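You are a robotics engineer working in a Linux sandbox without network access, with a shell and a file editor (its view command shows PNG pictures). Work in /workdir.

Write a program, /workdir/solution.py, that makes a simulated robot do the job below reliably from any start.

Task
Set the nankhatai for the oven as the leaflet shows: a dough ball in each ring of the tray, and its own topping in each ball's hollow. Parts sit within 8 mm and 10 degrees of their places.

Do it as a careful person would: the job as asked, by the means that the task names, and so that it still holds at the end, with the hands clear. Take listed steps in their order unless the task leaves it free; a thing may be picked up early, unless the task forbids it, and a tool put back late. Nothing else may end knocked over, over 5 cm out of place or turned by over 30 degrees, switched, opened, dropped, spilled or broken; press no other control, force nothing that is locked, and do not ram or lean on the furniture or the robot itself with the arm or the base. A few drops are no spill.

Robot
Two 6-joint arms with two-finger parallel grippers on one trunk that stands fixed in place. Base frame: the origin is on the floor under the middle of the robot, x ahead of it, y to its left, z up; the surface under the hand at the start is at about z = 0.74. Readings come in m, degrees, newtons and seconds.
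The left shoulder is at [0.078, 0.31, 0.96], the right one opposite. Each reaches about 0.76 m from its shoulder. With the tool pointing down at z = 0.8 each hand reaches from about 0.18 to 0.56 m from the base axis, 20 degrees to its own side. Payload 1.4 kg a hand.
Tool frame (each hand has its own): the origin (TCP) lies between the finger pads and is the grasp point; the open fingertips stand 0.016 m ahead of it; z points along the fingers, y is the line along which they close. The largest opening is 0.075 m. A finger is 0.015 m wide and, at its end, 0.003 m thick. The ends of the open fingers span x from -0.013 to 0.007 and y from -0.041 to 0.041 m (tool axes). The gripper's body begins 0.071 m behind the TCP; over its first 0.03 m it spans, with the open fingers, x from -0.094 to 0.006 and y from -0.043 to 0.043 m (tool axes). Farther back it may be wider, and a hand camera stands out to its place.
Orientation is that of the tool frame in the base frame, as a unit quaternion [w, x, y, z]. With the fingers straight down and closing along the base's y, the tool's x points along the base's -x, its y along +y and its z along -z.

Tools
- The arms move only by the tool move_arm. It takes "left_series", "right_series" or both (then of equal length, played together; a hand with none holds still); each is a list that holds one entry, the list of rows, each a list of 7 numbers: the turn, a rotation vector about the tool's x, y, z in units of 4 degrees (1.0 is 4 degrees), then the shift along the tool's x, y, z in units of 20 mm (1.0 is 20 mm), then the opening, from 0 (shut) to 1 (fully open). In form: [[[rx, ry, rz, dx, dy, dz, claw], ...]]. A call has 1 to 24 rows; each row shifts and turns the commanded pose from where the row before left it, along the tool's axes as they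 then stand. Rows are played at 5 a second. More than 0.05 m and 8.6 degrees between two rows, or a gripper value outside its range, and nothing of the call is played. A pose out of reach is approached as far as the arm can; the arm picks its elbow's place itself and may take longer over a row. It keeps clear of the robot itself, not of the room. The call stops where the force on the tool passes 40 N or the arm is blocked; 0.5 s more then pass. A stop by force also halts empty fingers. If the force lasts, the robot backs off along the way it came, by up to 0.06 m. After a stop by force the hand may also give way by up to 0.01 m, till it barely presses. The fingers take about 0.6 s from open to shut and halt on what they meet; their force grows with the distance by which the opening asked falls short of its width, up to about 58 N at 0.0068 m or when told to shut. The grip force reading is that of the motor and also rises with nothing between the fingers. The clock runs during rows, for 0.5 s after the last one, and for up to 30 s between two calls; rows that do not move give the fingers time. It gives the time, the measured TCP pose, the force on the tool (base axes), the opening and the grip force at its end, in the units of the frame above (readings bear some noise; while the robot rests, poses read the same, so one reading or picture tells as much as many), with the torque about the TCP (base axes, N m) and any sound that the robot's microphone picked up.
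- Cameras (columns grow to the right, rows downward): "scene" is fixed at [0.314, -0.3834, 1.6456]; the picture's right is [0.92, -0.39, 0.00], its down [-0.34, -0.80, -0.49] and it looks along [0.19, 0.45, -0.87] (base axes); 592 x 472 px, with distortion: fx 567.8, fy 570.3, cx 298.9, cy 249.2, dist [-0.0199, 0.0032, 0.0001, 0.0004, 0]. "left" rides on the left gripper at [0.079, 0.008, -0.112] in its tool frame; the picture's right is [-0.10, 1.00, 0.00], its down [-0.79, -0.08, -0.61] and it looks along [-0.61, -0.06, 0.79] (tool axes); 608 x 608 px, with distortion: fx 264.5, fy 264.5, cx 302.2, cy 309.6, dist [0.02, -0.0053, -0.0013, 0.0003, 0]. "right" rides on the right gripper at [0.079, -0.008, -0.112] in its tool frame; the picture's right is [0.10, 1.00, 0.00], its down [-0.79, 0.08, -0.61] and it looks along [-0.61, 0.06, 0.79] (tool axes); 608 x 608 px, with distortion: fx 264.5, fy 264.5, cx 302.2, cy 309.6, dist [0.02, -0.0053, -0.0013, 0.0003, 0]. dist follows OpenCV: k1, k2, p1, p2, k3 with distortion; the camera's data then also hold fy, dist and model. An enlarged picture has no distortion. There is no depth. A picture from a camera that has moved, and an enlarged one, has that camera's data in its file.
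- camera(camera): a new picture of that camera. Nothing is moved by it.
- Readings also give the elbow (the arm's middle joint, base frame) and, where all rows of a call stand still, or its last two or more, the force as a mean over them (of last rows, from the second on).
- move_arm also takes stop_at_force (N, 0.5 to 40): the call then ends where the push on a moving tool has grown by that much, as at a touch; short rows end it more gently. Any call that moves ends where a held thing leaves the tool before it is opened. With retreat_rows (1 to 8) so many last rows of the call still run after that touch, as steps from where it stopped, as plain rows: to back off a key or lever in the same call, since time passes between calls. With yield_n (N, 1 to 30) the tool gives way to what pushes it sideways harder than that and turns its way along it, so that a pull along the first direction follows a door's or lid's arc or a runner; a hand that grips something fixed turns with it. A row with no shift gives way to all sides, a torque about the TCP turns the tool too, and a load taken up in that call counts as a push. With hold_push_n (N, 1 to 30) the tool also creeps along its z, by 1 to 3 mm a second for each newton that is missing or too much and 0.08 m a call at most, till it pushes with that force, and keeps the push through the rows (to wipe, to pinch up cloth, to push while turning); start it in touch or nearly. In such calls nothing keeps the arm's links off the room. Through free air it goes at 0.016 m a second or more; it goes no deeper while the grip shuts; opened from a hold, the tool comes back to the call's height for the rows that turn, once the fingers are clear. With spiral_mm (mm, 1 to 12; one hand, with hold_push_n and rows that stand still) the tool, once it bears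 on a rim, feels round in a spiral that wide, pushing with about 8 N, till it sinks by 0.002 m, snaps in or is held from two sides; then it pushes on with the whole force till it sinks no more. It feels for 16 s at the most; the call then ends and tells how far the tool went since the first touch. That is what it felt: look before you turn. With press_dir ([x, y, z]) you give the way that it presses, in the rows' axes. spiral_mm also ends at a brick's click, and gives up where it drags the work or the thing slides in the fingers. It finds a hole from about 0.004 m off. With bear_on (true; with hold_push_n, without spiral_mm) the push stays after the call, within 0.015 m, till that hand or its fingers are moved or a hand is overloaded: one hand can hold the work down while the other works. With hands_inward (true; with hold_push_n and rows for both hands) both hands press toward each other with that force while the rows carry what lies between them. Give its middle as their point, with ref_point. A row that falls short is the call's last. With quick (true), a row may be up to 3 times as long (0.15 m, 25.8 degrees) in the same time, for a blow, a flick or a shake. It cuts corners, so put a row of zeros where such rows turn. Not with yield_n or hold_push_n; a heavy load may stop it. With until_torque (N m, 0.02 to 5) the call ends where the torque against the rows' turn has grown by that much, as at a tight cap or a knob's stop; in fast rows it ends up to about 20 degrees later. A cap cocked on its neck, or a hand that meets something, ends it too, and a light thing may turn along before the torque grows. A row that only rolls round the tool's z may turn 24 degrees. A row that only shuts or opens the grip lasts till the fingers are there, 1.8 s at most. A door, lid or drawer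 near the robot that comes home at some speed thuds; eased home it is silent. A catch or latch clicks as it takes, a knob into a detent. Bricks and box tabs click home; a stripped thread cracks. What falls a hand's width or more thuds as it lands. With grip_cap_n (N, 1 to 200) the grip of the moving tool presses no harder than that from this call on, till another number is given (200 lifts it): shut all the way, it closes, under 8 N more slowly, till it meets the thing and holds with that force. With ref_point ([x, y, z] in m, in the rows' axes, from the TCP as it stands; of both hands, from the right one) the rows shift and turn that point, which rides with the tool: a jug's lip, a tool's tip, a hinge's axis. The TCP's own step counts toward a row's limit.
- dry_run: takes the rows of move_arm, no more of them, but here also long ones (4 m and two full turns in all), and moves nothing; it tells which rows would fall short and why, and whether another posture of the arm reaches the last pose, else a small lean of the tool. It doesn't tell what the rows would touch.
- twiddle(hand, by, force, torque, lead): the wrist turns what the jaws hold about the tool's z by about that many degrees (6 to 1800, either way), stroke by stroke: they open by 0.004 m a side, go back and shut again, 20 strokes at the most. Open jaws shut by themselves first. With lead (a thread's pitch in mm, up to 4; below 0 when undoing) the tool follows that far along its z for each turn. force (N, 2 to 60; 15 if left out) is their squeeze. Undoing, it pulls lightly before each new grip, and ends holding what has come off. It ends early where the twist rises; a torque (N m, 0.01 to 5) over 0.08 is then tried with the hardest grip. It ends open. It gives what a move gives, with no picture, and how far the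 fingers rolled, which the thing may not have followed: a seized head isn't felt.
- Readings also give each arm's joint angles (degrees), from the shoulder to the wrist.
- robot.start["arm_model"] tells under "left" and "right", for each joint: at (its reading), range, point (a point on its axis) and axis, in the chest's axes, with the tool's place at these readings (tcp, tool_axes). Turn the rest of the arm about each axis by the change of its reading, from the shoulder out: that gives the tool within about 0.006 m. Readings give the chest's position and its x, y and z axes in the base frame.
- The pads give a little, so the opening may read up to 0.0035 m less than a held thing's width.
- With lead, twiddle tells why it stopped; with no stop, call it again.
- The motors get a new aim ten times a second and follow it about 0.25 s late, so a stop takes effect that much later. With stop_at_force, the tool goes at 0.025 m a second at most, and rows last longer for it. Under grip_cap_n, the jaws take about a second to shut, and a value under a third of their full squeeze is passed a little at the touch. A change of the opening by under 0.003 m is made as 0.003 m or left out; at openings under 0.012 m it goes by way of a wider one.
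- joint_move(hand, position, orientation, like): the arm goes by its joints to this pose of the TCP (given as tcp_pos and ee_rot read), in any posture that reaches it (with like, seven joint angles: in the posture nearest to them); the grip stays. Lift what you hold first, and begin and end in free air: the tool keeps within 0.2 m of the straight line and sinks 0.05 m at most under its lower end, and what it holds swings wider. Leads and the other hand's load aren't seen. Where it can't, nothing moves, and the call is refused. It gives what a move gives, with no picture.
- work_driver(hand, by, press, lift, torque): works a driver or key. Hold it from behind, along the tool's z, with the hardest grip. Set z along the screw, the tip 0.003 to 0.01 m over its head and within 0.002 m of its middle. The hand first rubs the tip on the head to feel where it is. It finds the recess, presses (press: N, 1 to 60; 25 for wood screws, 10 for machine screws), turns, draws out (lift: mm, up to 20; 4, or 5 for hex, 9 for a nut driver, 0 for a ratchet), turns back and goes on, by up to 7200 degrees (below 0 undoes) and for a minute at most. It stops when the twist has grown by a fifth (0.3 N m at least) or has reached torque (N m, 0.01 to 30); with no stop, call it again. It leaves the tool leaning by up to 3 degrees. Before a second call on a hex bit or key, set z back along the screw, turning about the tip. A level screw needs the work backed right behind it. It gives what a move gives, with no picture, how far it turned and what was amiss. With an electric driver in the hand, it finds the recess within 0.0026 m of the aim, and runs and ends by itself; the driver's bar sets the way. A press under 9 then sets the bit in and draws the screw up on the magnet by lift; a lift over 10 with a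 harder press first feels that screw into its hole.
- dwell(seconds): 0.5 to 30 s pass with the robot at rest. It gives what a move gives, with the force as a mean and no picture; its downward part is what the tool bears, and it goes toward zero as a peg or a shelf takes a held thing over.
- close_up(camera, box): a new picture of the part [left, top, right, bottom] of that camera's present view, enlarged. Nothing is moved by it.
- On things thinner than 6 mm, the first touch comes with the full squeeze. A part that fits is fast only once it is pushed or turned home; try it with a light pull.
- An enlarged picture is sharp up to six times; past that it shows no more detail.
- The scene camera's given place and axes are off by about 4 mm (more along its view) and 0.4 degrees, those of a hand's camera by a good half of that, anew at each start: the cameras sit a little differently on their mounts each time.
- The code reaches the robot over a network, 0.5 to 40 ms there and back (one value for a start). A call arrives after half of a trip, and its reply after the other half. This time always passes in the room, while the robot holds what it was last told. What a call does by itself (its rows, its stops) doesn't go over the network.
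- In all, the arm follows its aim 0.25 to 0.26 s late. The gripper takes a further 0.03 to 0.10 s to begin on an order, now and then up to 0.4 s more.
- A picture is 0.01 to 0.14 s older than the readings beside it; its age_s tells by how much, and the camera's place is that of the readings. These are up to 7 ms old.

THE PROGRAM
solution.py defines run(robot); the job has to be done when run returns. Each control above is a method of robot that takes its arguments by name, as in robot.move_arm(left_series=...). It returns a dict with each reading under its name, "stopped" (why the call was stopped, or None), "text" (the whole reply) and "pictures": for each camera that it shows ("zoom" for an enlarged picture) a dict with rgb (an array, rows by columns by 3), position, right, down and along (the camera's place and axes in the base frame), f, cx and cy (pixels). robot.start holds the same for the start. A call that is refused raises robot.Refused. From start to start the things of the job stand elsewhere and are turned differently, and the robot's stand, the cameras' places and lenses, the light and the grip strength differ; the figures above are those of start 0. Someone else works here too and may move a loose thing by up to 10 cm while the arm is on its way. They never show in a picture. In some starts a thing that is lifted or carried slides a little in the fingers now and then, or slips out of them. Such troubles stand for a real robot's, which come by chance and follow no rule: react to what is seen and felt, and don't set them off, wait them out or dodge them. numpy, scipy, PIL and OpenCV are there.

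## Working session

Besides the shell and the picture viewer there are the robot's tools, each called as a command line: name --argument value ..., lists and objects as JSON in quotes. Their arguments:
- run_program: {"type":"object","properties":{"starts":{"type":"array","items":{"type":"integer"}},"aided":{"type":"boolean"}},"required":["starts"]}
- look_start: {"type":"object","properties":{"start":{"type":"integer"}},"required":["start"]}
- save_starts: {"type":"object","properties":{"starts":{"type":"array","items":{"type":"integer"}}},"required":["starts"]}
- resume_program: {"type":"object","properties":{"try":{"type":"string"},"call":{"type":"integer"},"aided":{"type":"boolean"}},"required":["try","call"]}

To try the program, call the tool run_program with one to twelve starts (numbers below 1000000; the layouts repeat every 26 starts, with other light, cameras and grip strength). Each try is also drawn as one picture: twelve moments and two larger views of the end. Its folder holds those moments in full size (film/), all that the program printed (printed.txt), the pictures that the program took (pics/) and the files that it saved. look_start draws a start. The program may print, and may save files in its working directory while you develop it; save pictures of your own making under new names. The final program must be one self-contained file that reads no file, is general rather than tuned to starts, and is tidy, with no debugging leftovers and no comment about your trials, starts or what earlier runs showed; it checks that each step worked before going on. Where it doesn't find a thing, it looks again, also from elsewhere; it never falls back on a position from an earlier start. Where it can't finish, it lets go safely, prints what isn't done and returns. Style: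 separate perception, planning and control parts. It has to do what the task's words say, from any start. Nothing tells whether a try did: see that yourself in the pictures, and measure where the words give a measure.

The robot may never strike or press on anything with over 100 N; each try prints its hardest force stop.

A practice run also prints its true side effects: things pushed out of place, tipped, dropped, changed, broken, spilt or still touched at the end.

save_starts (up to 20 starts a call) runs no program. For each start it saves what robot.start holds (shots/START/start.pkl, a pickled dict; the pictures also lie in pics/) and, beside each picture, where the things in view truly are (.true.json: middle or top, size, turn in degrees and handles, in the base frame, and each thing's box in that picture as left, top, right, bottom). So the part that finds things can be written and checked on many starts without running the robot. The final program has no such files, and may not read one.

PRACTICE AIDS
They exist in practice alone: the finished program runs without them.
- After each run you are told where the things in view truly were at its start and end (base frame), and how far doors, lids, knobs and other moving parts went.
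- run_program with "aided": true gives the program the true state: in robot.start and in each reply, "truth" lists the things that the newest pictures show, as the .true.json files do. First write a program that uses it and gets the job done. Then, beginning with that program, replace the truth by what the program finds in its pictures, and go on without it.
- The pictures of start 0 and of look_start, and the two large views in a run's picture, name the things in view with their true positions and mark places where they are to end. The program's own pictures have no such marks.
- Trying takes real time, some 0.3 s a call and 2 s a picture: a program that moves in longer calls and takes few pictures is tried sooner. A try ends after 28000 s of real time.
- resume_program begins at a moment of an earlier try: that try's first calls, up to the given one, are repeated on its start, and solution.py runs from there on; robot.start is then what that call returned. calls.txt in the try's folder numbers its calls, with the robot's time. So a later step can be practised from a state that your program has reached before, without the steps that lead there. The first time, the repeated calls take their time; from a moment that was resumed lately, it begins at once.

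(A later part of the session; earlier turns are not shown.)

View /workdir/viz/a.png

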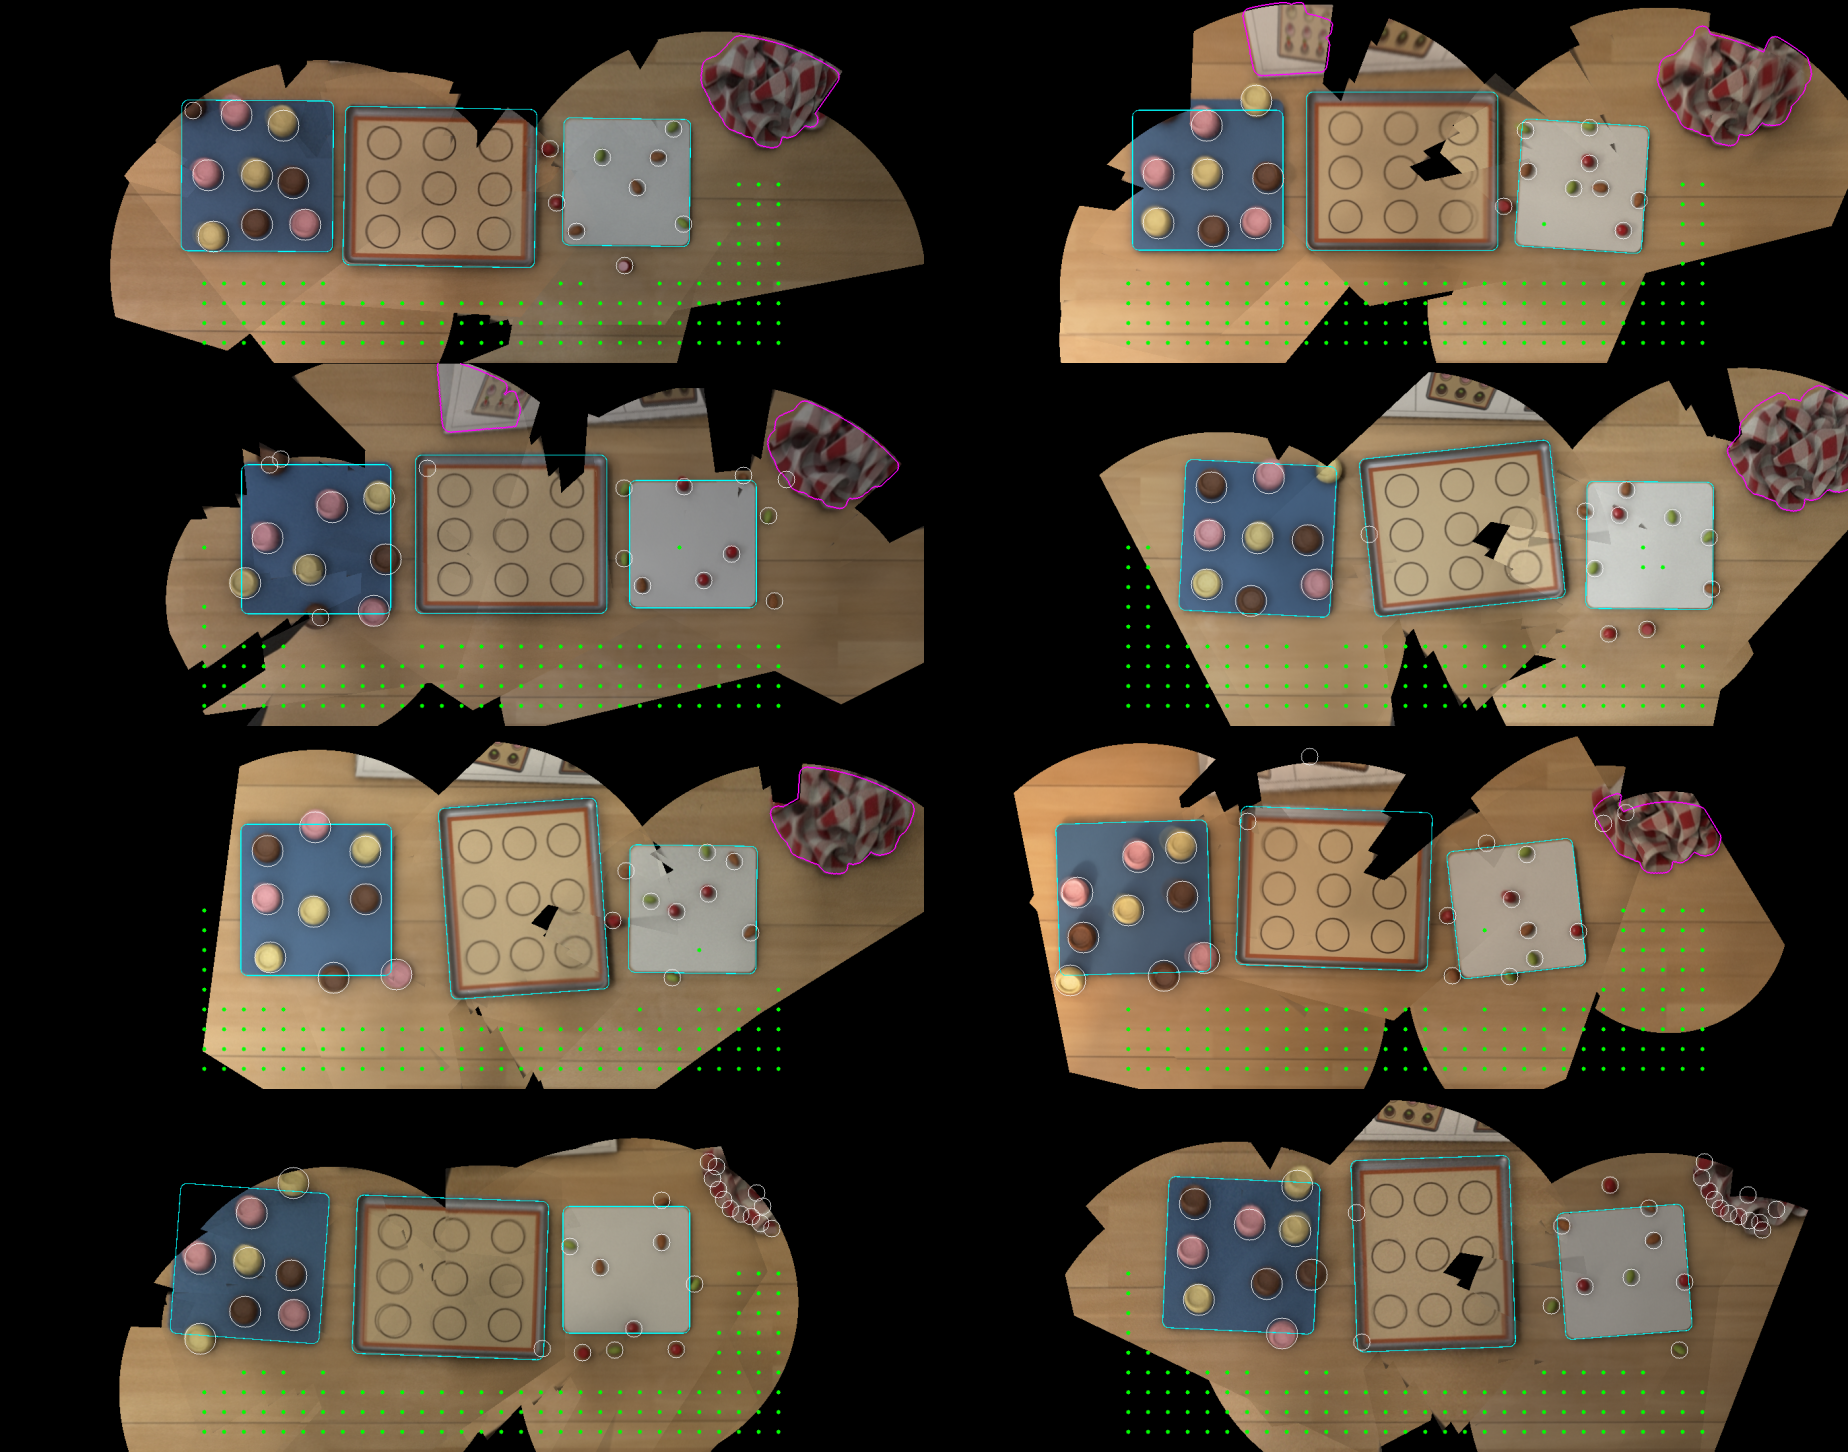

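View /workdir/viz/b.png

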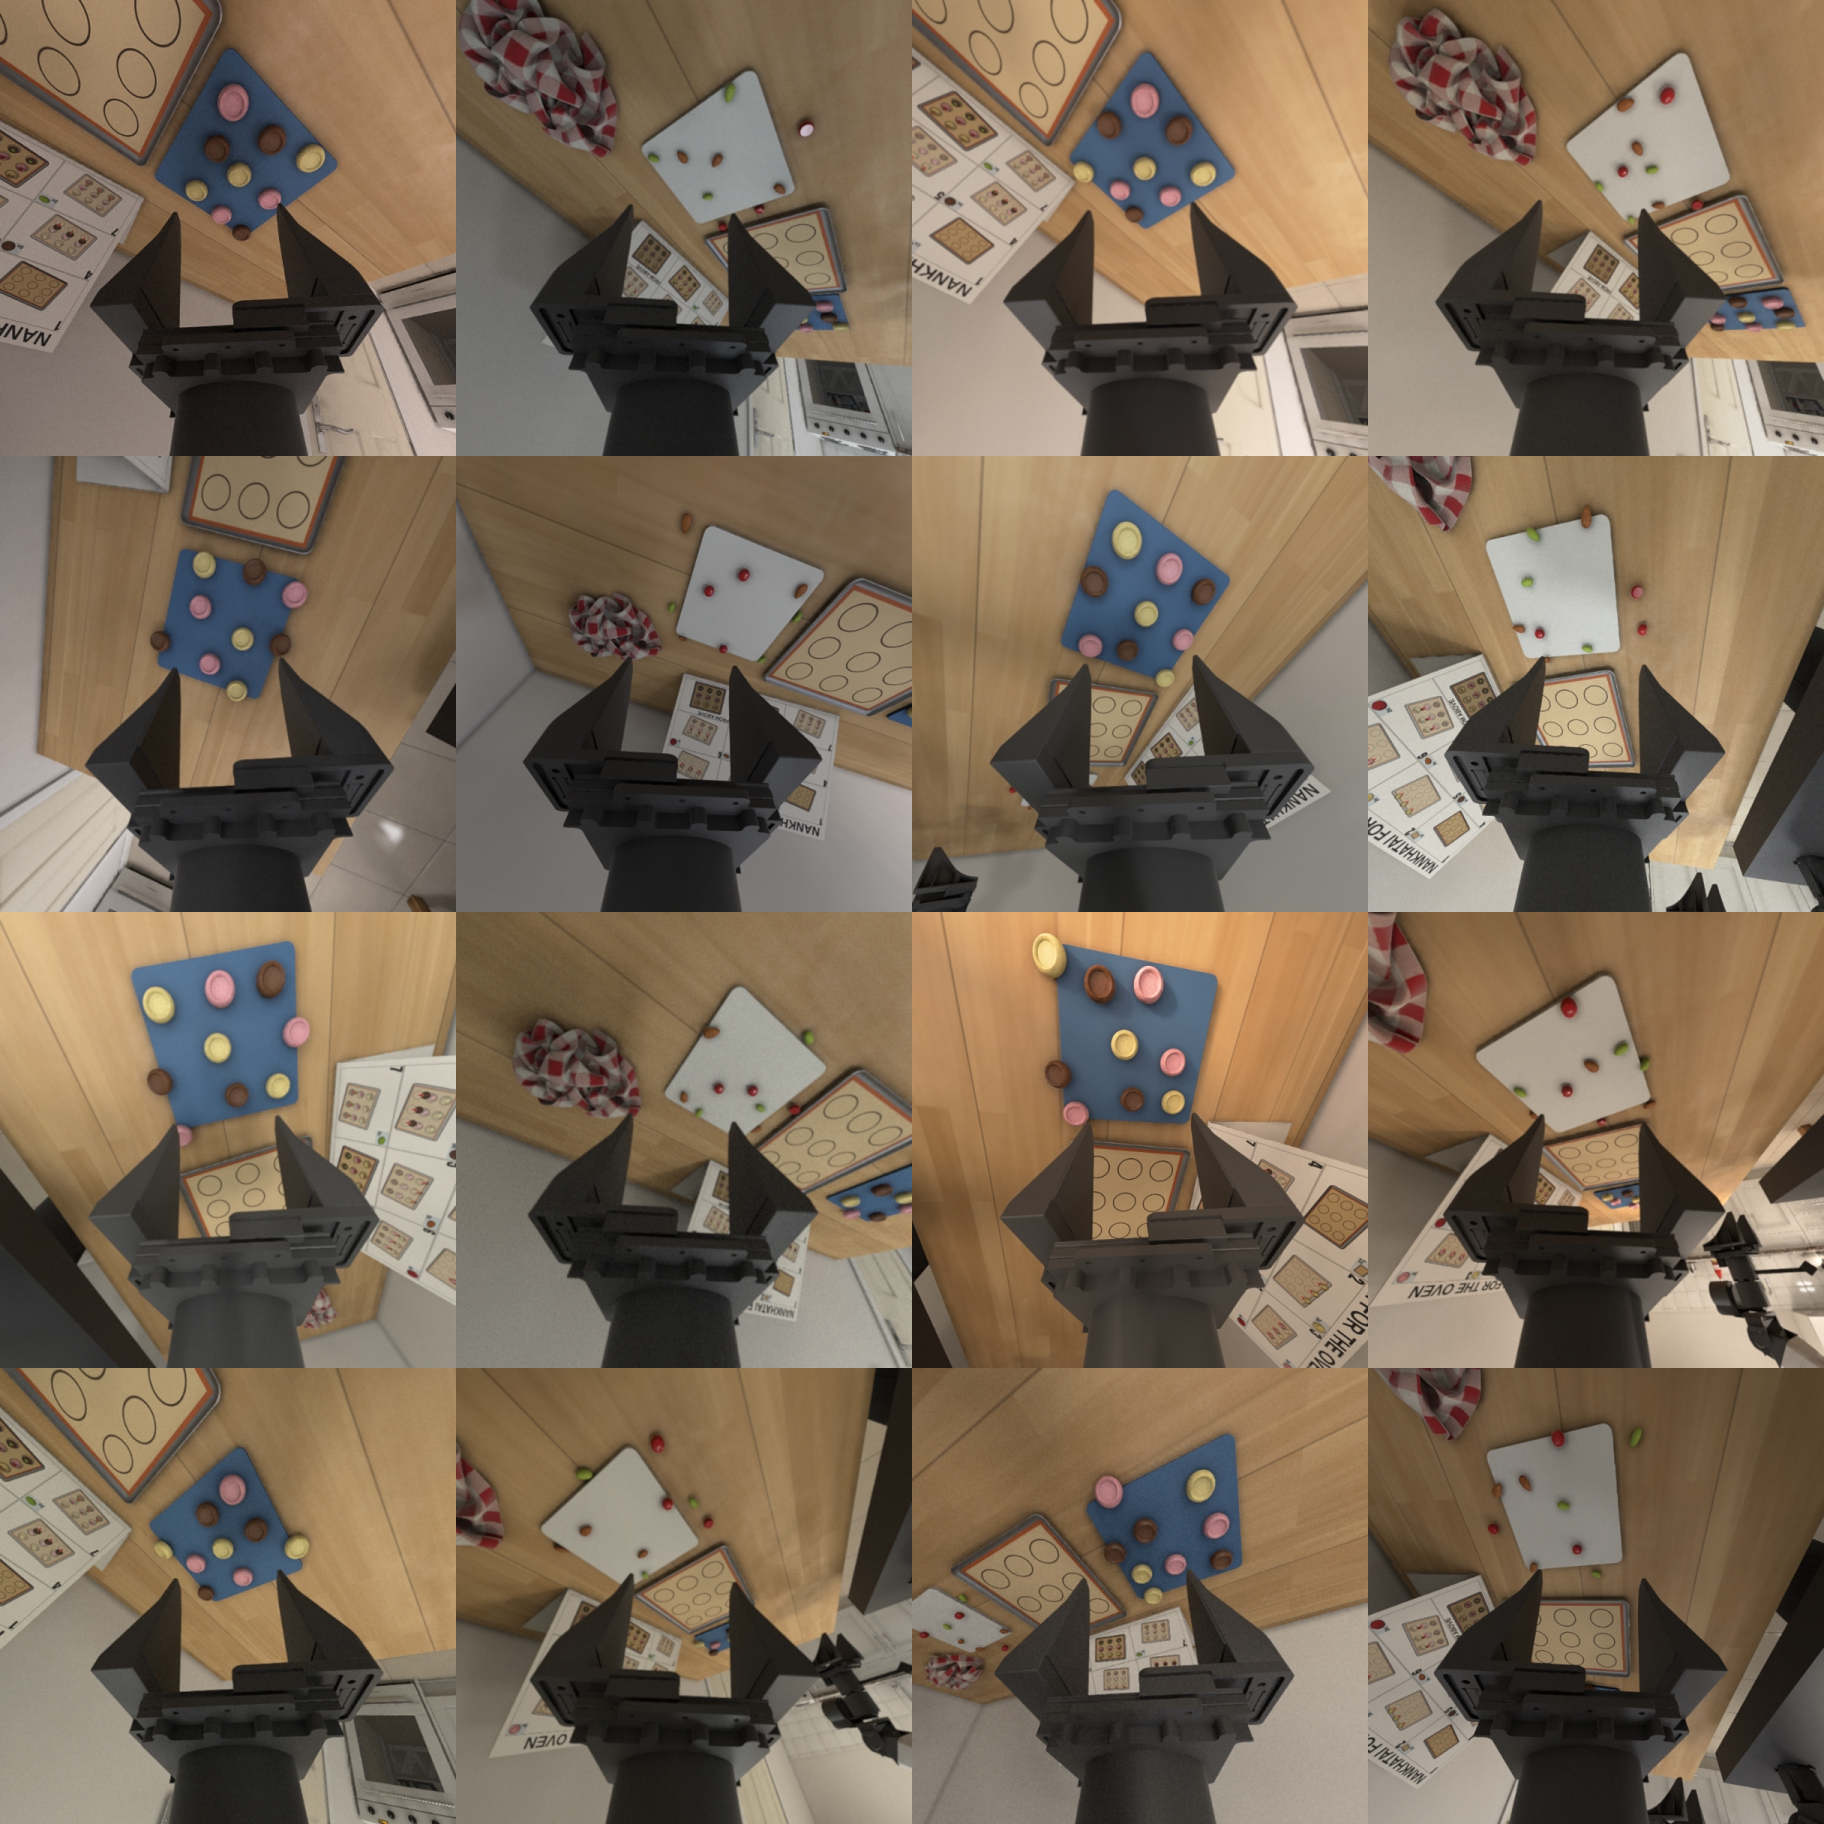

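```bash
cd /workdir && ls -la . src dev runs && cat build.sh && wc -l src/*.py && cat src/a_base.py src/b_shapes.py src/c_model.py
```

```text
.:
total 156
drwxr-xr-x 10 agent agent   4096 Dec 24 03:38 .
drwxr-xr-x 22 root  root    4096 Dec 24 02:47 ..
drwxr-xr-x  2 agent agent   4096 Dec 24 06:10 __pycache__
-rwxr-xr-x  1 agent agent    153 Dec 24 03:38 build.sh
drwxr-xr-x  2 agent agent   4096 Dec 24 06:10 dev
-rw-r--r--  1 agent agent    714 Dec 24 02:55 mont.py
drwxr-xr-x  2 agent agent   4096 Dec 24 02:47 pics
drwxr-xr-x 34 agent agent   4096 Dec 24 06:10 runs
drwxr-xr-x 28 agent agent   4096 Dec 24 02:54 shots
-rw-r--r--  1 agent agent 103657 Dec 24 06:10 solution.py
drwxr-xr-x  2 agent agent   4096 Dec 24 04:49 src
drwxr-xr-x  3 agent agent   4096 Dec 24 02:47 start0
-rw-r--r--  1 agent agent    911 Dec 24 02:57 stats.py
drwxr-xr-x  2 agent agent   4096 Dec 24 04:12 viz

dev:
total 21016
drwxr-xr-x  2 agent agent    4096 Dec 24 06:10 .
drwxr-xr-x 10 agent agent    4096 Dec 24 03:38 ..
-rw-r--r--  1 agent agent    2521 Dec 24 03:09 ak.py
-rw-r--r--  1 agent agent 3412413 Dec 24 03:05 cal1.pkl
-rw-r--r--  1 agent agent 3412357 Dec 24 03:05 cal10.pkl
-rw-r--r--  1 agent agent 3412351 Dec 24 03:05 cal2.pkl
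-rw-r--r--  1 agent agent 5208235 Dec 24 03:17 calb1.pkl
-rw-r--r--  1 agent agent 5227378 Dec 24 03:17 calb18.pkl
-rw-r--r--  1 agent agent    1915 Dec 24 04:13 col1.py
-rw-r--r--  1 agent agent    2062 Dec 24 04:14 col2.py
-rw-r--r--  1 agent agent     268 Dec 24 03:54 common.py
-rw-r--r--  1 agent agent    1019 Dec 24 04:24 data.py
-rw-r--r--  1 agent agent    2206 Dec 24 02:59 exp1.py
-rw-r--r--  1 agent agent    2139 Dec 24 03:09 exp2.py
-rw-r--r--  1 agent agent    1707 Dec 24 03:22 exp3.py
-rw-r--r--  1 agent agent    4671 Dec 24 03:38 exp4.py
-rw-r--r--  1 agent agent     956 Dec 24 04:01 exp5.py
-rw-r--r--  1 agent agent    4257 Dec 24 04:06 exp6.py
-rw-r--r--  1 agent agent    1548 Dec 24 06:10 exp7.py
-rw-r--r--  1 agent agent    2193 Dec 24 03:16 fine.py
-rw-r--r--  1 agent agent     932 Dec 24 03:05 fit1.py
-rw-r--r--  1 agent agent    2082 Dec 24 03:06 fit2.py
-rw-r--r--  1 agent agent    2410 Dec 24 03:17 fit3.py
-rw-r--r--  1 agent agent     671 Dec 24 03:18 fit4.py
-rw-r--r--  1 agent agent    1594 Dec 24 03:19 fit5.py
-rw-r--r--  1 agent agent    1966 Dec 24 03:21 fit6.py
-rw-r--r--  1 agent agent    4436 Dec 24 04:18 fitshape.py
-rw-r--r--  1 agent agent     604 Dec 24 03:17 fric.py
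-rw-r--r--  1 agent agent    1573 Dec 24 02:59 kin.py
-rw-r--r--  1 agent agent     837 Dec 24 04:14 lin.pkl
-rw-r--r--  1 agent agent     772 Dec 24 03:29 look3.py
-rw-r--r--  1 agent agent    2931 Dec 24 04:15 outl.py
-rw-r--r--  1 agent agent    3288 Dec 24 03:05 pnp.py
-rw-r--r--  1 agent agent    1045 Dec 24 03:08 reach.py
-rw-r--r--  1 agent agent    1218 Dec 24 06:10 runlog.py
-rw-r--r--  1 agent agent     249 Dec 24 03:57 t5.py
-rw-r--r--  1 agent agent     949 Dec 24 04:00 t5b.py
-rw-r--r--  1 agent agent     282 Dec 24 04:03 t5c.py
-rw-r--r--  1 agent agent     854 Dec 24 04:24 t_fit.py
-rw-r--r--  1 agent agent     833 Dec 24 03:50 t_moves.py
-rw-r--r--  1 agent agent     959 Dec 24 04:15 t_outl.py
-rw-r--r--  1 agent agent    2049 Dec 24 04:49 t_over.py
-rw-r--r--  1 agent agent    2609 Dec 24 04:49 t_plan.py
-rw-r--r--  1 agent agent    1421 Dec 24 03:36 t_rings.py
-rw-r--r--  1 agent agent     519 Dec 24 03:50 t_steps.py
-rw-r--r--  1 agent agent     786 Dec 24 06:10 t_surv.py
-rw-r--r--  1 agent agent     790 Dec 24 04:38 t_tmp.py
-rw-r--r--  1 agent agent    1315 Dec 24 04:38 terrain_old.txt
-rw-r--r--  1 agent agent     734 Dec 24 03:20 tips.py
-rw-r--r--  1 agent agent    2014 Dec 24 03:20 tips2.py
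-rw-r--r--  1 agent agent     314 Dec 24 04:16 tr_all.py
-rw-r--r--  1 agent agent    7546 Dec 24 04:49 trace.py
-rw-r--r--  1 agent agent  588344 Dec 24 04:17 traced.pkl
-rw-r--r--  1 agent agent     840 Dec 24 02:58 traygeo.py
-rw-r--r--  1 agent agent    1627 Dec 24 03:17 util.py
-rw-r--r--  1 agent agent     462 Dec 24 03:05 v1.py
-rw-r--r--  1 agent agent     796 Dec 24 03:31 v2.py
-rw-r--r--  1 agent agent     562 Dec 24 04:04 v3.py
-rw-r--r--  1 agent agent     917 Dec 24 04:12 v4.py
-rw-r--r--  1 agent agent     624 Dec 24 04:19 v5.py
-rw-r--r--  1 agent agent     780 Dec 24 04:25 v6.py

runs:
total 136
drwxr-xr-x 34 agent agent 4096 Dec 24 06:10 .
drwxr-xr-x 10 agent agent 4096 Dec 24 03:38 ..
drwxr-xr-x  3 agent agent 4096 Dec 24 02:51 002_start1
drwxr-xr-x  4 agent agent 4096 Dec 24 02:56 004_start2
drwxr-xr-x  4 agent agent 4096 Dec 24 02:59 005_start0
drwxr-xr-x  4 agent agent 4096 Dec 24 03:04 006_start1
drwxr-xr-x  4 agent agent 4096 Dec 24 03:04 006_start10
drwxr-xr-x  4 agent agent 4096 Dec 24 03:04 006_start2
drwxr-xr-x  4 agent agent 4096 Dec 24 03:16 007_start1
drwxr-xr-x  4 agent agent 4096 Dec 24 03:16 007_start18
drwxr-xr-x  4 agent agent 4096 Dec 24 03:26 008_start0
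drwxr-xr-x  4 agent agent 4096 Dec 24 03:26 008_start2
drwxr-xr-x  4 agent agent 4096 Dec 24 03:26 008_start22
drwxr-xr-x  4 agent agent 4096 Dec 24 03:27 008_start3
drwxr-xr-x  4 agent agent 4096 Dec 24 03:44 009_start22
drwxr-xr-x  4 agent agent 4096 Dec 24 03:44 009_start8
drwxr-xr-x  4 agent agent 4096 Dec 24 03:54 010_start8
drwxr-xr-x  4 agent agent 4096 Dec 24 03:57 011_start8
drwxr-xr-x  4 agent agent 4096 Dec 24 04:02 012_start1
drwxr-xr-x  4 agent agent 4096 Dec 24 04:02 012_start8
drwxr-xr-x  4 agent agent 4096 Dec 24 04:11 013_start11
drwxr-xr-x  4 agent agent 4096 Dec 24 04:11 013_start17
drwxr-xr-x  4 agent agent 4096 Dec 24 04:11 013_start19
drwxr-xr-x  4 agent agent 4096 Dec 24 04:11 013_start2
drwxr-xr-x  4 agent agent 4096 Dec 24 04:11 013_start21
drwxr-xr-x  4 agent agent 4096 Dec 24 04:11 013_start23
drwxr-xr-x  4 agent agent 4096 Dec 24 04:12 013_start24
drwxr-xr-x  4 agent agent 4096 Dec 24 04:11 013_start7
drwxr-xr-x  3 agent agent 4096 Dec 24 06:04 014_start19
drwxr-xr-x  4 agent agent 4096 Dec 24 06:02 014_start6
drwxr-xr-x  4 agent agent 4096 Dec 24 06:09 015_start18
drwxr-xr-x  4 agent agent 4096 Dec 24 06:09 015_start6
drwxr-xr-x  4 agent agent 4096 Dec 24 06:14 016_start18
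drwxr-xr-x  4 agent agent 4096 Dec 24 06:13 016_start6

src:
total 112
drwxr-xr-x  2 agent agent  4096 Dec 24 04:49 .
drwxr-xr-x 10 agent agent  4096 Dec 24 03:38 ..
-rw-r--r--  1 agent agent  3989 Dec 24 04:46 a_base.py
-rw-r--r--  1 agent agent  4012 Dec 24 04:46 b_shapes.py
-rw-r--r--  1 agent agent  6962 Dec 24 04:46 c_model.py
-rw-r--r--  1 agent agent  8627 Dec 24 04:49 d_percept.py
-rw-r--r--  1 agent agent 12013 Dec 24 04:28 d_percept2.py
-rw-r--r--  1 agent agent  7595 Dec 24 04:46 d_percept3.py
-rw-r--r--  1 agent agent  8101 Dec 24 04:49 e_world.py
-rw-r--r--  1 agent agent  7582 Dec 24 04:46 f_plan.py
-rw-r--r--  1 agent agent 13094 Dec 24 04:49 f_plan2.py
-rw-r--r--  1 agent agent  7368 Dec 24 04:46 g_control.py
-rw-r--r--  1 agent agent 15220 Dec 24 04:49 h_job.py
#!/bin/bash
# usage: build.sh [extra files appended]
cd /workdir; cat src/*.py "$@" > solution.py; python -m py_compile solution.py && wc -l solution.py
  118 src/a_base.py
   68 src/b_shapes.py
  121 src/c_model.py
  181 src/d_percept.py
  230 src/d_percept2.py
  136 src/d_percept3.py
  160 src/e_world.py
  133 src/f_plan.py
  244 src/f_plan2.py
  140 src/g_control.py
  351 src/h_job.py
 1882 total
"""Sets nankhatai for the oven: a dough ball in each ring of the tray, then a topping in each hollow.

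Parts, in order: geometry and known shapes, arm model, perception, planning, control, the job.
Lengths are in metres and angles in radians; poses are 4 x 4 matrices in the base frame.
"""
from dataclasses import dataclass, replace
from functools import cache

import cv2
import numpy as np
from scipy.optimize import least_squares
from scipy.spatial import cKDTree
from scipy.spatial.transform import Rotation

MM = 0.001
DEG = np.pi / 180
UP = np.array([0.0, 0.0, 1.0])


# ======================================================================================
# Geometry
# ======================================================================================

def turn(axis, angle):
    """Rotation matrices about one coordinate axis."""
    i, j = [(1, 2), (2, 0), (0, 1)][axis]
    matrix = np.zeros(np.shape(angle) + (3, 3))
    matrix[..., axis, axis] = 1
    matrix[..., i, i] = matrix[..., j, j] = np.cos(angle)
    matrix[..., j, i] = np.sin(angle)
    matrix[..., i, j] = -np.sin(angle)
    return matrix


def spin(vector):
    """Rotation matrices of rotation vectors."""
    vector = np.array(vector, float)
    return Rotation.from_rotvec(vector.reshape(-1, 3)).as_matrix().reshape(vector.shape + (3,))


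def rotation_between(start, end):
    """Rotation vectors (base axes) that turn the poses `start` into the poses `end`."""
    relative = end[..., :3, :3] @ np.swapaxes(start[..., :3, :3], -1, -2)
    return Rotation.from_matrix(relative.reshape(-1, 3, 3)).as_rotvec().reshape(relative.shape[:-1])


def frame(rotation=np.eye(3), position=(0.0, 0.0, 0.0)):
    pose = np.zeros(np.broadcast_shapes(np.shape(rotation)[:-2], np.shape(position)[:-1]) + (4, 4))
    pose[..., :3, :3], pose[..., :3, 3], pose[..., 3, 3] = rotation, position, 1
    return pose


def inverse(pose):
    back = np.swapaxes(pose[..., :3, :3], -1, -2)
    return frame(back, -(back @ pose[..., :3, 3:])[..., 0])


def apply(pose, points):
    """Points of a pose's frame in the outer frame: many points for each pose, or one point."""
    points = np.asarray(points, float)
    if points.ndim == 1:
        return pose[..., :3, :3] @ points + pose[..., :3, 3]
    offset = pose[:3, 3] if pose.ndim == 2 else pose[..., None, :3, 3]
    return points @ np.swapaxes(pose[..., :3, :3], -1, -2) + offset


def shifted(pose, offset):
    return frame(pose[..., :3, :3], pose[..., :3, 3] + offset)


def nudged(pose, change):
    """The pose shifted by change[:3] and turned about its own origin by change[3:], in base axes."""
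    return frame(spin(change[3:]) @ pose[:3, :3], pose[:3, 3] + change[:3])


def difference(start, end):
    """The six numbers by which `nudged` takes `start` to `end`."""
    return np.concatenate([end[..., :3, 3] - start[..., :3, 3], rotation_between(start, end)], -1)


def length(vectors):
    return np.linalg.norm(vectors, axis=-1)


def unit(vectors):
    return vectors / np.maximum(length(vectors), 1e-12)[..., None]


def heading(angle):
    return np.stack([np.cos(angle), np.sin(angle), np.zeros_like(angle)], -1)


def bearing(vector):
    return np.arctan2(vector[..., 1], vector[..., 0])


def wrap(angle, period=2 * np.pi):
    return (angle + period / 2) % period - period / 2


def tilt(pose):
    return np.arccos(np.clip(pose[..., 2, 2], -1, 1))


def at_height(eye, point, z):
    """Where the ray from an eye through a point is at this height."""
    return eye + (point - eye) * (z - eye[2]) / (point[2] - eye[2])


def combinations(*values):
    """Every combination of the given values, as one flat array for each argument."""
    return [grid.ravel() for grid in np.meshgrid(*values, indexing="ij")]


def hand_rotation(yaw, pitch, roll=0.0):
    """Fingers down, leaning toward the heading `yaw` by `pitch`; `roll` slopes the closing line."""
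    return turn(2, yaw) @ turn(0, roll) @ turn(1, -np.asarray(pitch)) @ np.diag([-1.0, 1.0, -1.0])



# ======================================================================================
# Known shapes, and what the leaflet asks for
# ======================================================================================

TABLE_Z, LINER_Z, BOARD_Z, RIM_Z, CLUTTER_Z = 0.740, 0.744, 0.748, 0.753, 0.785
TRAY_SIZE, LINER_SIZE = np.array([0.29, 0.24]), np.array([0.2644, 0.2152])
RING_RADIUS = 0.0249
# Ring centres in the tray's frame, far row first; x runs along the rows, to the right.
RINGS = np.array([[0.08505 * column, 0.06805 * row, 0.0] for row in (1, 0, -1) for column in (-1, 0, 1)])
# The leaflet's steps: what goes into which row. Nuts lie along the row, narrow end to the right.
ROWS = {"cardamom": 0, "rose": 1, "cocoa": 2, "almond": 0, "cherry": 1, "pistachio": 2}
MOST_SHIFT, MOST_TURN = 8 * MM, 10 * DEG


@dataclass(eq=False)
class Shape:
    """A part as a stack of level rings round its middle, right way up; x points to a nut's narrow end."""

    rings: np.ndarray           # ring, corner, coordinate
    is_round: bool
    grip_axes: list             # lines along which it can be pinched, each with the angle it may be off by

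    def __post_init__(self):
        self.corners = self.rings.reshape(-1, 3)
        self.radius = length(self.corners).max()
        self.height = np.ptp(self.corners[:, 2])
        levels, areas = self.rings.mean(1), self.rings[..., :2].var(1).sum(1)
        self.centre_of_mass = np.average(levels, 0, areas * np.convolve(np.diff(levels[:, 2]), [1, 1]))
        closed = np.concatenate([self.rings[:1] * [0, 0, 1], self.rings, self.rings[-1:] * [0, 0, 1]])
        closed = np.concatenate([closed, closed[:, :1]], 1)
        self.skin = cv2.resize(closed, (20 * int(self.radius / MM), 24 * len(closed))).reshape(-1, 3)
        self.dots = np.vstack([self.corners, self.skin[::len(self.skin) // 200 | 1]])


def turned_rings(profile, corners):
    spokes = heading(np.linspace(0, 2 * np.pi, corners, endpoint=False))
    return MM * np.array([radius * spokes + z * UP for radius, z in profile])


def nut_rings(size, taper):
    x, y, _ = heading(np.linspace(0, 2 * np.pi, 20, endpoint=False)).T
    y = y * (1 - taper * x)
    levels = [(0.54, -1), (0.868, -0.69), (1, -0.19), (0.932, 0.4), (0.652, 0.836), (0.24, 1)]
    return MM * np.array(size) / 2 * [np.column_stack([s * x, s * y / y.max(), z + 0 * x]) for s, z in levels]


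ALL_ROUND = [(axis, 4 * DEG) for axis in heading(np.linspace(0, np.pi, 24, endpoint=False))]
NUT_AXES = [(np.eye(3)[0], 8 * DEG), (np.eye(3)[1], 8 * DEG), (np.eye(3)[2], 8 * DEG)]
BALL = Shape(turned_rings([(17, -8.5), (19.7, -6.7), (20.7, -2.65), (20.3, 2.35), (18.5, 6.4), (15.9, 8.5),
                           (12.5, 5.5)], 48), True, ALL_ROUND)
HOLLOW_FLOOR = 5.5 * MM * UP
CHERRY = Shape(turned_rings([(6.9, -7), (9, -3.95), (9, 1.05), (6.35, 5.55), (2.25, 7)], 24),
               True, ALL_ROUND + 4 * [(UP, 4 * DEG)])
# The cherry's two sharp edges: radius, height, and how steeply the faces on either side of it look up.
CHERRY_CREASES = [(6.9 * MM, -7 * MM, -90 * DEG, -35 * DEG), (6.35 * MM, 5.55 * MM, 30 * DEG, 71 * DEG)]
SHAPES = {"cardamom": BALL, "rose": BALL, "cocoa": BALL, "cherry": CHERRY,
          "almond": Shape(nut_rings((23.4, 13.85, 8.9), 0.28), False, NUT_AXES),
          "pistachio": Shape(nut_rings((20.2, 11.45, 10.0), 0.105), False, NUT_AXES)}

# Each material's colours, as a stretch of (log red/green, log green/blue) counted from the liner's.
TINTS = {"liner": [(-0.01, -0.02), (0.03, 0.04)], "wood": [(0.04, -0.02), (0.15, 0.18)],
         "grey": [(-0.14, -0.27), (-0.04, -0.11)], "blue": [(-0.47, -0.55), (-0.32, -0.47)],
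         "cardamom": [(-0.10, 0.05), (0.03, 0.30)], "rose": [(0.17, -0.30), (0.36, -0.29)],
         "cocoa": [(0.13, -0.11), (0.30, 0.12)], "almond": [(0.29, 0.12), (0.39, 0.40)],
         "cherry": [(0.60, -0.20), (1.60, -0.33)], "pistachio": [(-0.17, 0.36), (-0.27, 0.75)]}
BROWNS = {"almond", "cocoa"}    # their colours overlap, so size tells them apart

# ======================================================================================
# Arm model
# ======================================================================================

JOINT_LIMITS = DEG * np.array([[-148, -88, 2, -88, 2, -118], [173, 118, 175, 88, 178, 118]])
SHOULDER_OFFSET, UPPER_ARM, FOREARM, FOREARM_OFFSET, WRIST_LINK = 0.02, 0.264, 0.245, 0.06, 0.0741
WRIST_TO_TOOL = np.array([0.044, 0.0, 0.1663])
LEAST_ELBOW = 33 * DEG      # with a straighter elbow the hand is no longer where it is read
GEAR_PLAY = 0.16 * DEG
OPEN = 0.075
FINGERTIP = np.array([0.0, 0.0, 0.016])
NO_LOAD = np.zeros((0, 3))      # a load is given by points of it in the tool's frame
CAMERA_MOUNTS = {"left": frame(spin([-0.4963, -0.5472, 1.6009]), [0.0798, 0.0078, -0.1131]),
                 "right": frame(spin([-0.5336, -0.4834, 1.4151]), [0.0793, -0.0076, -0.1114])}

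# What the readings may be wrong by, as (expected, spread): joint zeros, sag per N m, gear play,
# slack that gravity takes up, the camera's mount and the arm's foot.
ARM_ERRORS = {
    "zero": (np.zeros(6), DEG * np.array([1.5, 2, 2, 3, 2, 3])),
    "sag": (DEG * np.array([0, 0.04, 0.02, 0.24, 0.22, 0]), DEG * np.array([0, 0.03, 0.05, 0.15, 0.2, 0])),
    "play": (DEG * np.array([-0.15, -0.05, 0, -0.01, -0.04, -0.03]), DEG * np.full(6, 0.04)),
    "slack": (DEG * np.array([0, 0, 0, 0.11, 0.11, 0]), DEG * np.array([0, 0, 0, 0.05, 0.05, 0])),
    "mount": (np.zeros(6), np.r_[[4 * MM] * 3, [0.3 * DEG] * 3]),
    "foot": (np.zeros(6), np.r_[[15 * MM] * 3, [1.5 * DEG] * 3]),
}


class ArmModel:
    """Kinematics of one arm, with the errors of its readings as far as they have been measured."""

    def __init__(self, side):
        self.side = side
        self.sign = -1 if side == "left" else 1
        self.foot = np.array([0.06, -0.3 * self.sign, 0.96])
        self.nominal_mount = CAMERA_MOUNTS[side]
        self.sightings = []
        self._set_errors(np.zeros(6 * len(ARM_ERRORS)))

    def forward(self, joints):
        """The tool's pose of an arm without errors."""
        swing, upper = self.sign * joints[..., 0], joints[..., 1]
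        fore = upper + joints[..., 2]
        wrist = fore + joints[..., 3]
        out = (SHOULDER_OFFSET + UPPER_ARM * np.sin(upper) + FOREARM * np.sin(fore)
               - FOREARM_OFFSET * np.cos(fore) + WRIST_LINK * np.sin(wrist))
        up = (UPPER_ARM * np.cos(upper) + FOREARM * np.cos(fore) + FOREARM_OFFSET * np.sin(fore)
              + WRIST_LINK * np.cos(wrist))
        rotation = (turn(2, swing) @ turn(1, wrist) @ turn(0, self.sign * (joints[..., 4] - np.pi / 2))
                    @ turn(2, self.sign * joints[..., 5]))
        centre = self.foot + np.stack([out * np.cos(swing), out * np.sin(swing), up], -1)
        return frame(rotation, centre + rotation @ WRIST_TO_TOOL)

    def backward(self, pose, least_elbow=0.0):
        """Joints of an arm without errors; for a pose that is too far, those that come nearest."""
        centre = apply(pose, -WRIST_TO_TOOL) - self.foot
        swing = bearing(centre)
        local = turn(2, -swing) @ pose[..., :3, :3]
        wrist = np.arctan2(local[..., 0, 2], local[..., 2, 2]) % (2 * np.pi)
        out = length(centre[..., :2]) - SHOULDER_OFFSET - WRIST_LINK * np.sin(wrist)
        up = centre[..., 2] - WRIST_LINK * np.cos(wrist)
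        link, crook = np.hypot(FOREARM, FOREARM_OFFSET), np.arctan2(FOREARM_OFFSET, FOREARM)
        bend = np.arccos(np.clip((out ** 2 + up ** 2 - UPPER_ARM ** 2 - link ** 2) / (2 * UPPER_ARM * link), -1, 1))
        bend = np.maximum(bend, least_elbow - crook)
        upper = np.arctan2(out, up) - np.arctan2(link * np.sin(bend), UPPER_ARM + link * np.cos(bend))
        return np.stack([self.sign * swing, upper, bend + crook, wrist - upper - bend - crook,
                         np.pi / 2 - self.sign * np.arcsin(np.clip(local[..., 1, 2], -1, 1)),
                         self.sign * np.arctan2(local[..., 1, 0], local[..., 1, 1])], -1)

    def tool_pose(self, joints, play):
        """Where the fingers really are when these joints are read."""
        return self._base @ self.forward(joints + self._joint_errors(joints, play))

    def camera_pose(self, joints, play):
        return self.tool_pose(joints, play) @ self.mount

    def joints_for(self, pose, play=0.0):
        """The joint readings at which the fingers really have this pose."""
        real = self.backward(inverse(self._base) @ pose, 22 * DEG)
        joints = real - self._joint_errors(real, play)
        return real - self._joint_errors(joints, play)

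    def reach_margin(self, pose):
        """By what angle the arm stays inside its ranges at this pose; negative if it cannot get there."""
        real, read = self.backward(pose), self.joints_for(pose)
        ranges = np.minimum(np.minimum(real, read) - JOINT_LIMITS[0], JOINT_LIMITS[1] - np.maximum(real, read))
        return np.minimum(ranges.min(-1) - 3 * DEG,
                          np.minimum(real[..., 2] - LEAST_ELBOW, read[..., 2] - LEAST_ELBOW + 7 * DEG))

    def learn(self, joints, play, camera, covariance):
        """Refits the errors to one more sighting: a camera pose that was measured at these joints."""
        covariance = covariance + np.diag(np.r_[[0.25 * MM] * 3, [0.04 * DEG] * 3] ** 2)
        self.sightings.append((joints, play, camera, np.linalg.inv(np.linalg.cholesky(covariance))))
        joints, play, cameras, weights = map(np.array, zip(*self.sightings))

        def misfit(errors):
            self._set_errors(errors)
            off = (weights @ difference(self.camera_pose(joints, play), cameras)[..., None])[..., 0]
            size = np.maximum((off ** 2).sum(1, keepdims=True) / 30, 1e-9)
            return np.r_[(off * np.sqrt(np.log1p(size) / size if len(off) > 6 else 1)).ravel(), errors]

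        self._set_errors(least_squares(misfit, self._errors, max_nfev=30).x)

    def _set_errors(self, errors):
        self._errors = errors
        self._error = {name: expected + spread * values
                       for (name, (expected, spread)), values in zip(ARM_ERRORS.items(), errors.reshape(-1, 6))}
        at_foot = frame(position=self.foot)
        self._base = nudged(at_foot, self._error["foot"]) @ inverse(at_foot)
        self.mount = nudged(self.nominal_mount, self._error["mount"])

    def _joint_errors(self, joints, play):
        upper, fore, wrist = np.moveaxis(np.cumsum(joints[..., 1:4], -1), -1, 0)
        torque = np.zeros_like(joints)
        torque[..., 4] = -0.65 * np.cos(joints[..., 4]) * np.cos(wrist)
        torque[..., 3] = (1.06 + 0.65 * np.sin(joints[..., 4])) * np.sin(wrist)
        torque[..., 2] = torque[..., 3] + 20.1 * (FOREARM * np.sin(fore) - FOREARM_OFFSET * np.cos(fore))
        torque[..., 1] = torque[..., 2] + 31.9 * UPPER_ARM * np.sin(upper)
        error = self._error
        return error["zero"] + error["sag"] * torque + error["play"] * play + error["slack"] * np.tanh(torque / 0.06)
```

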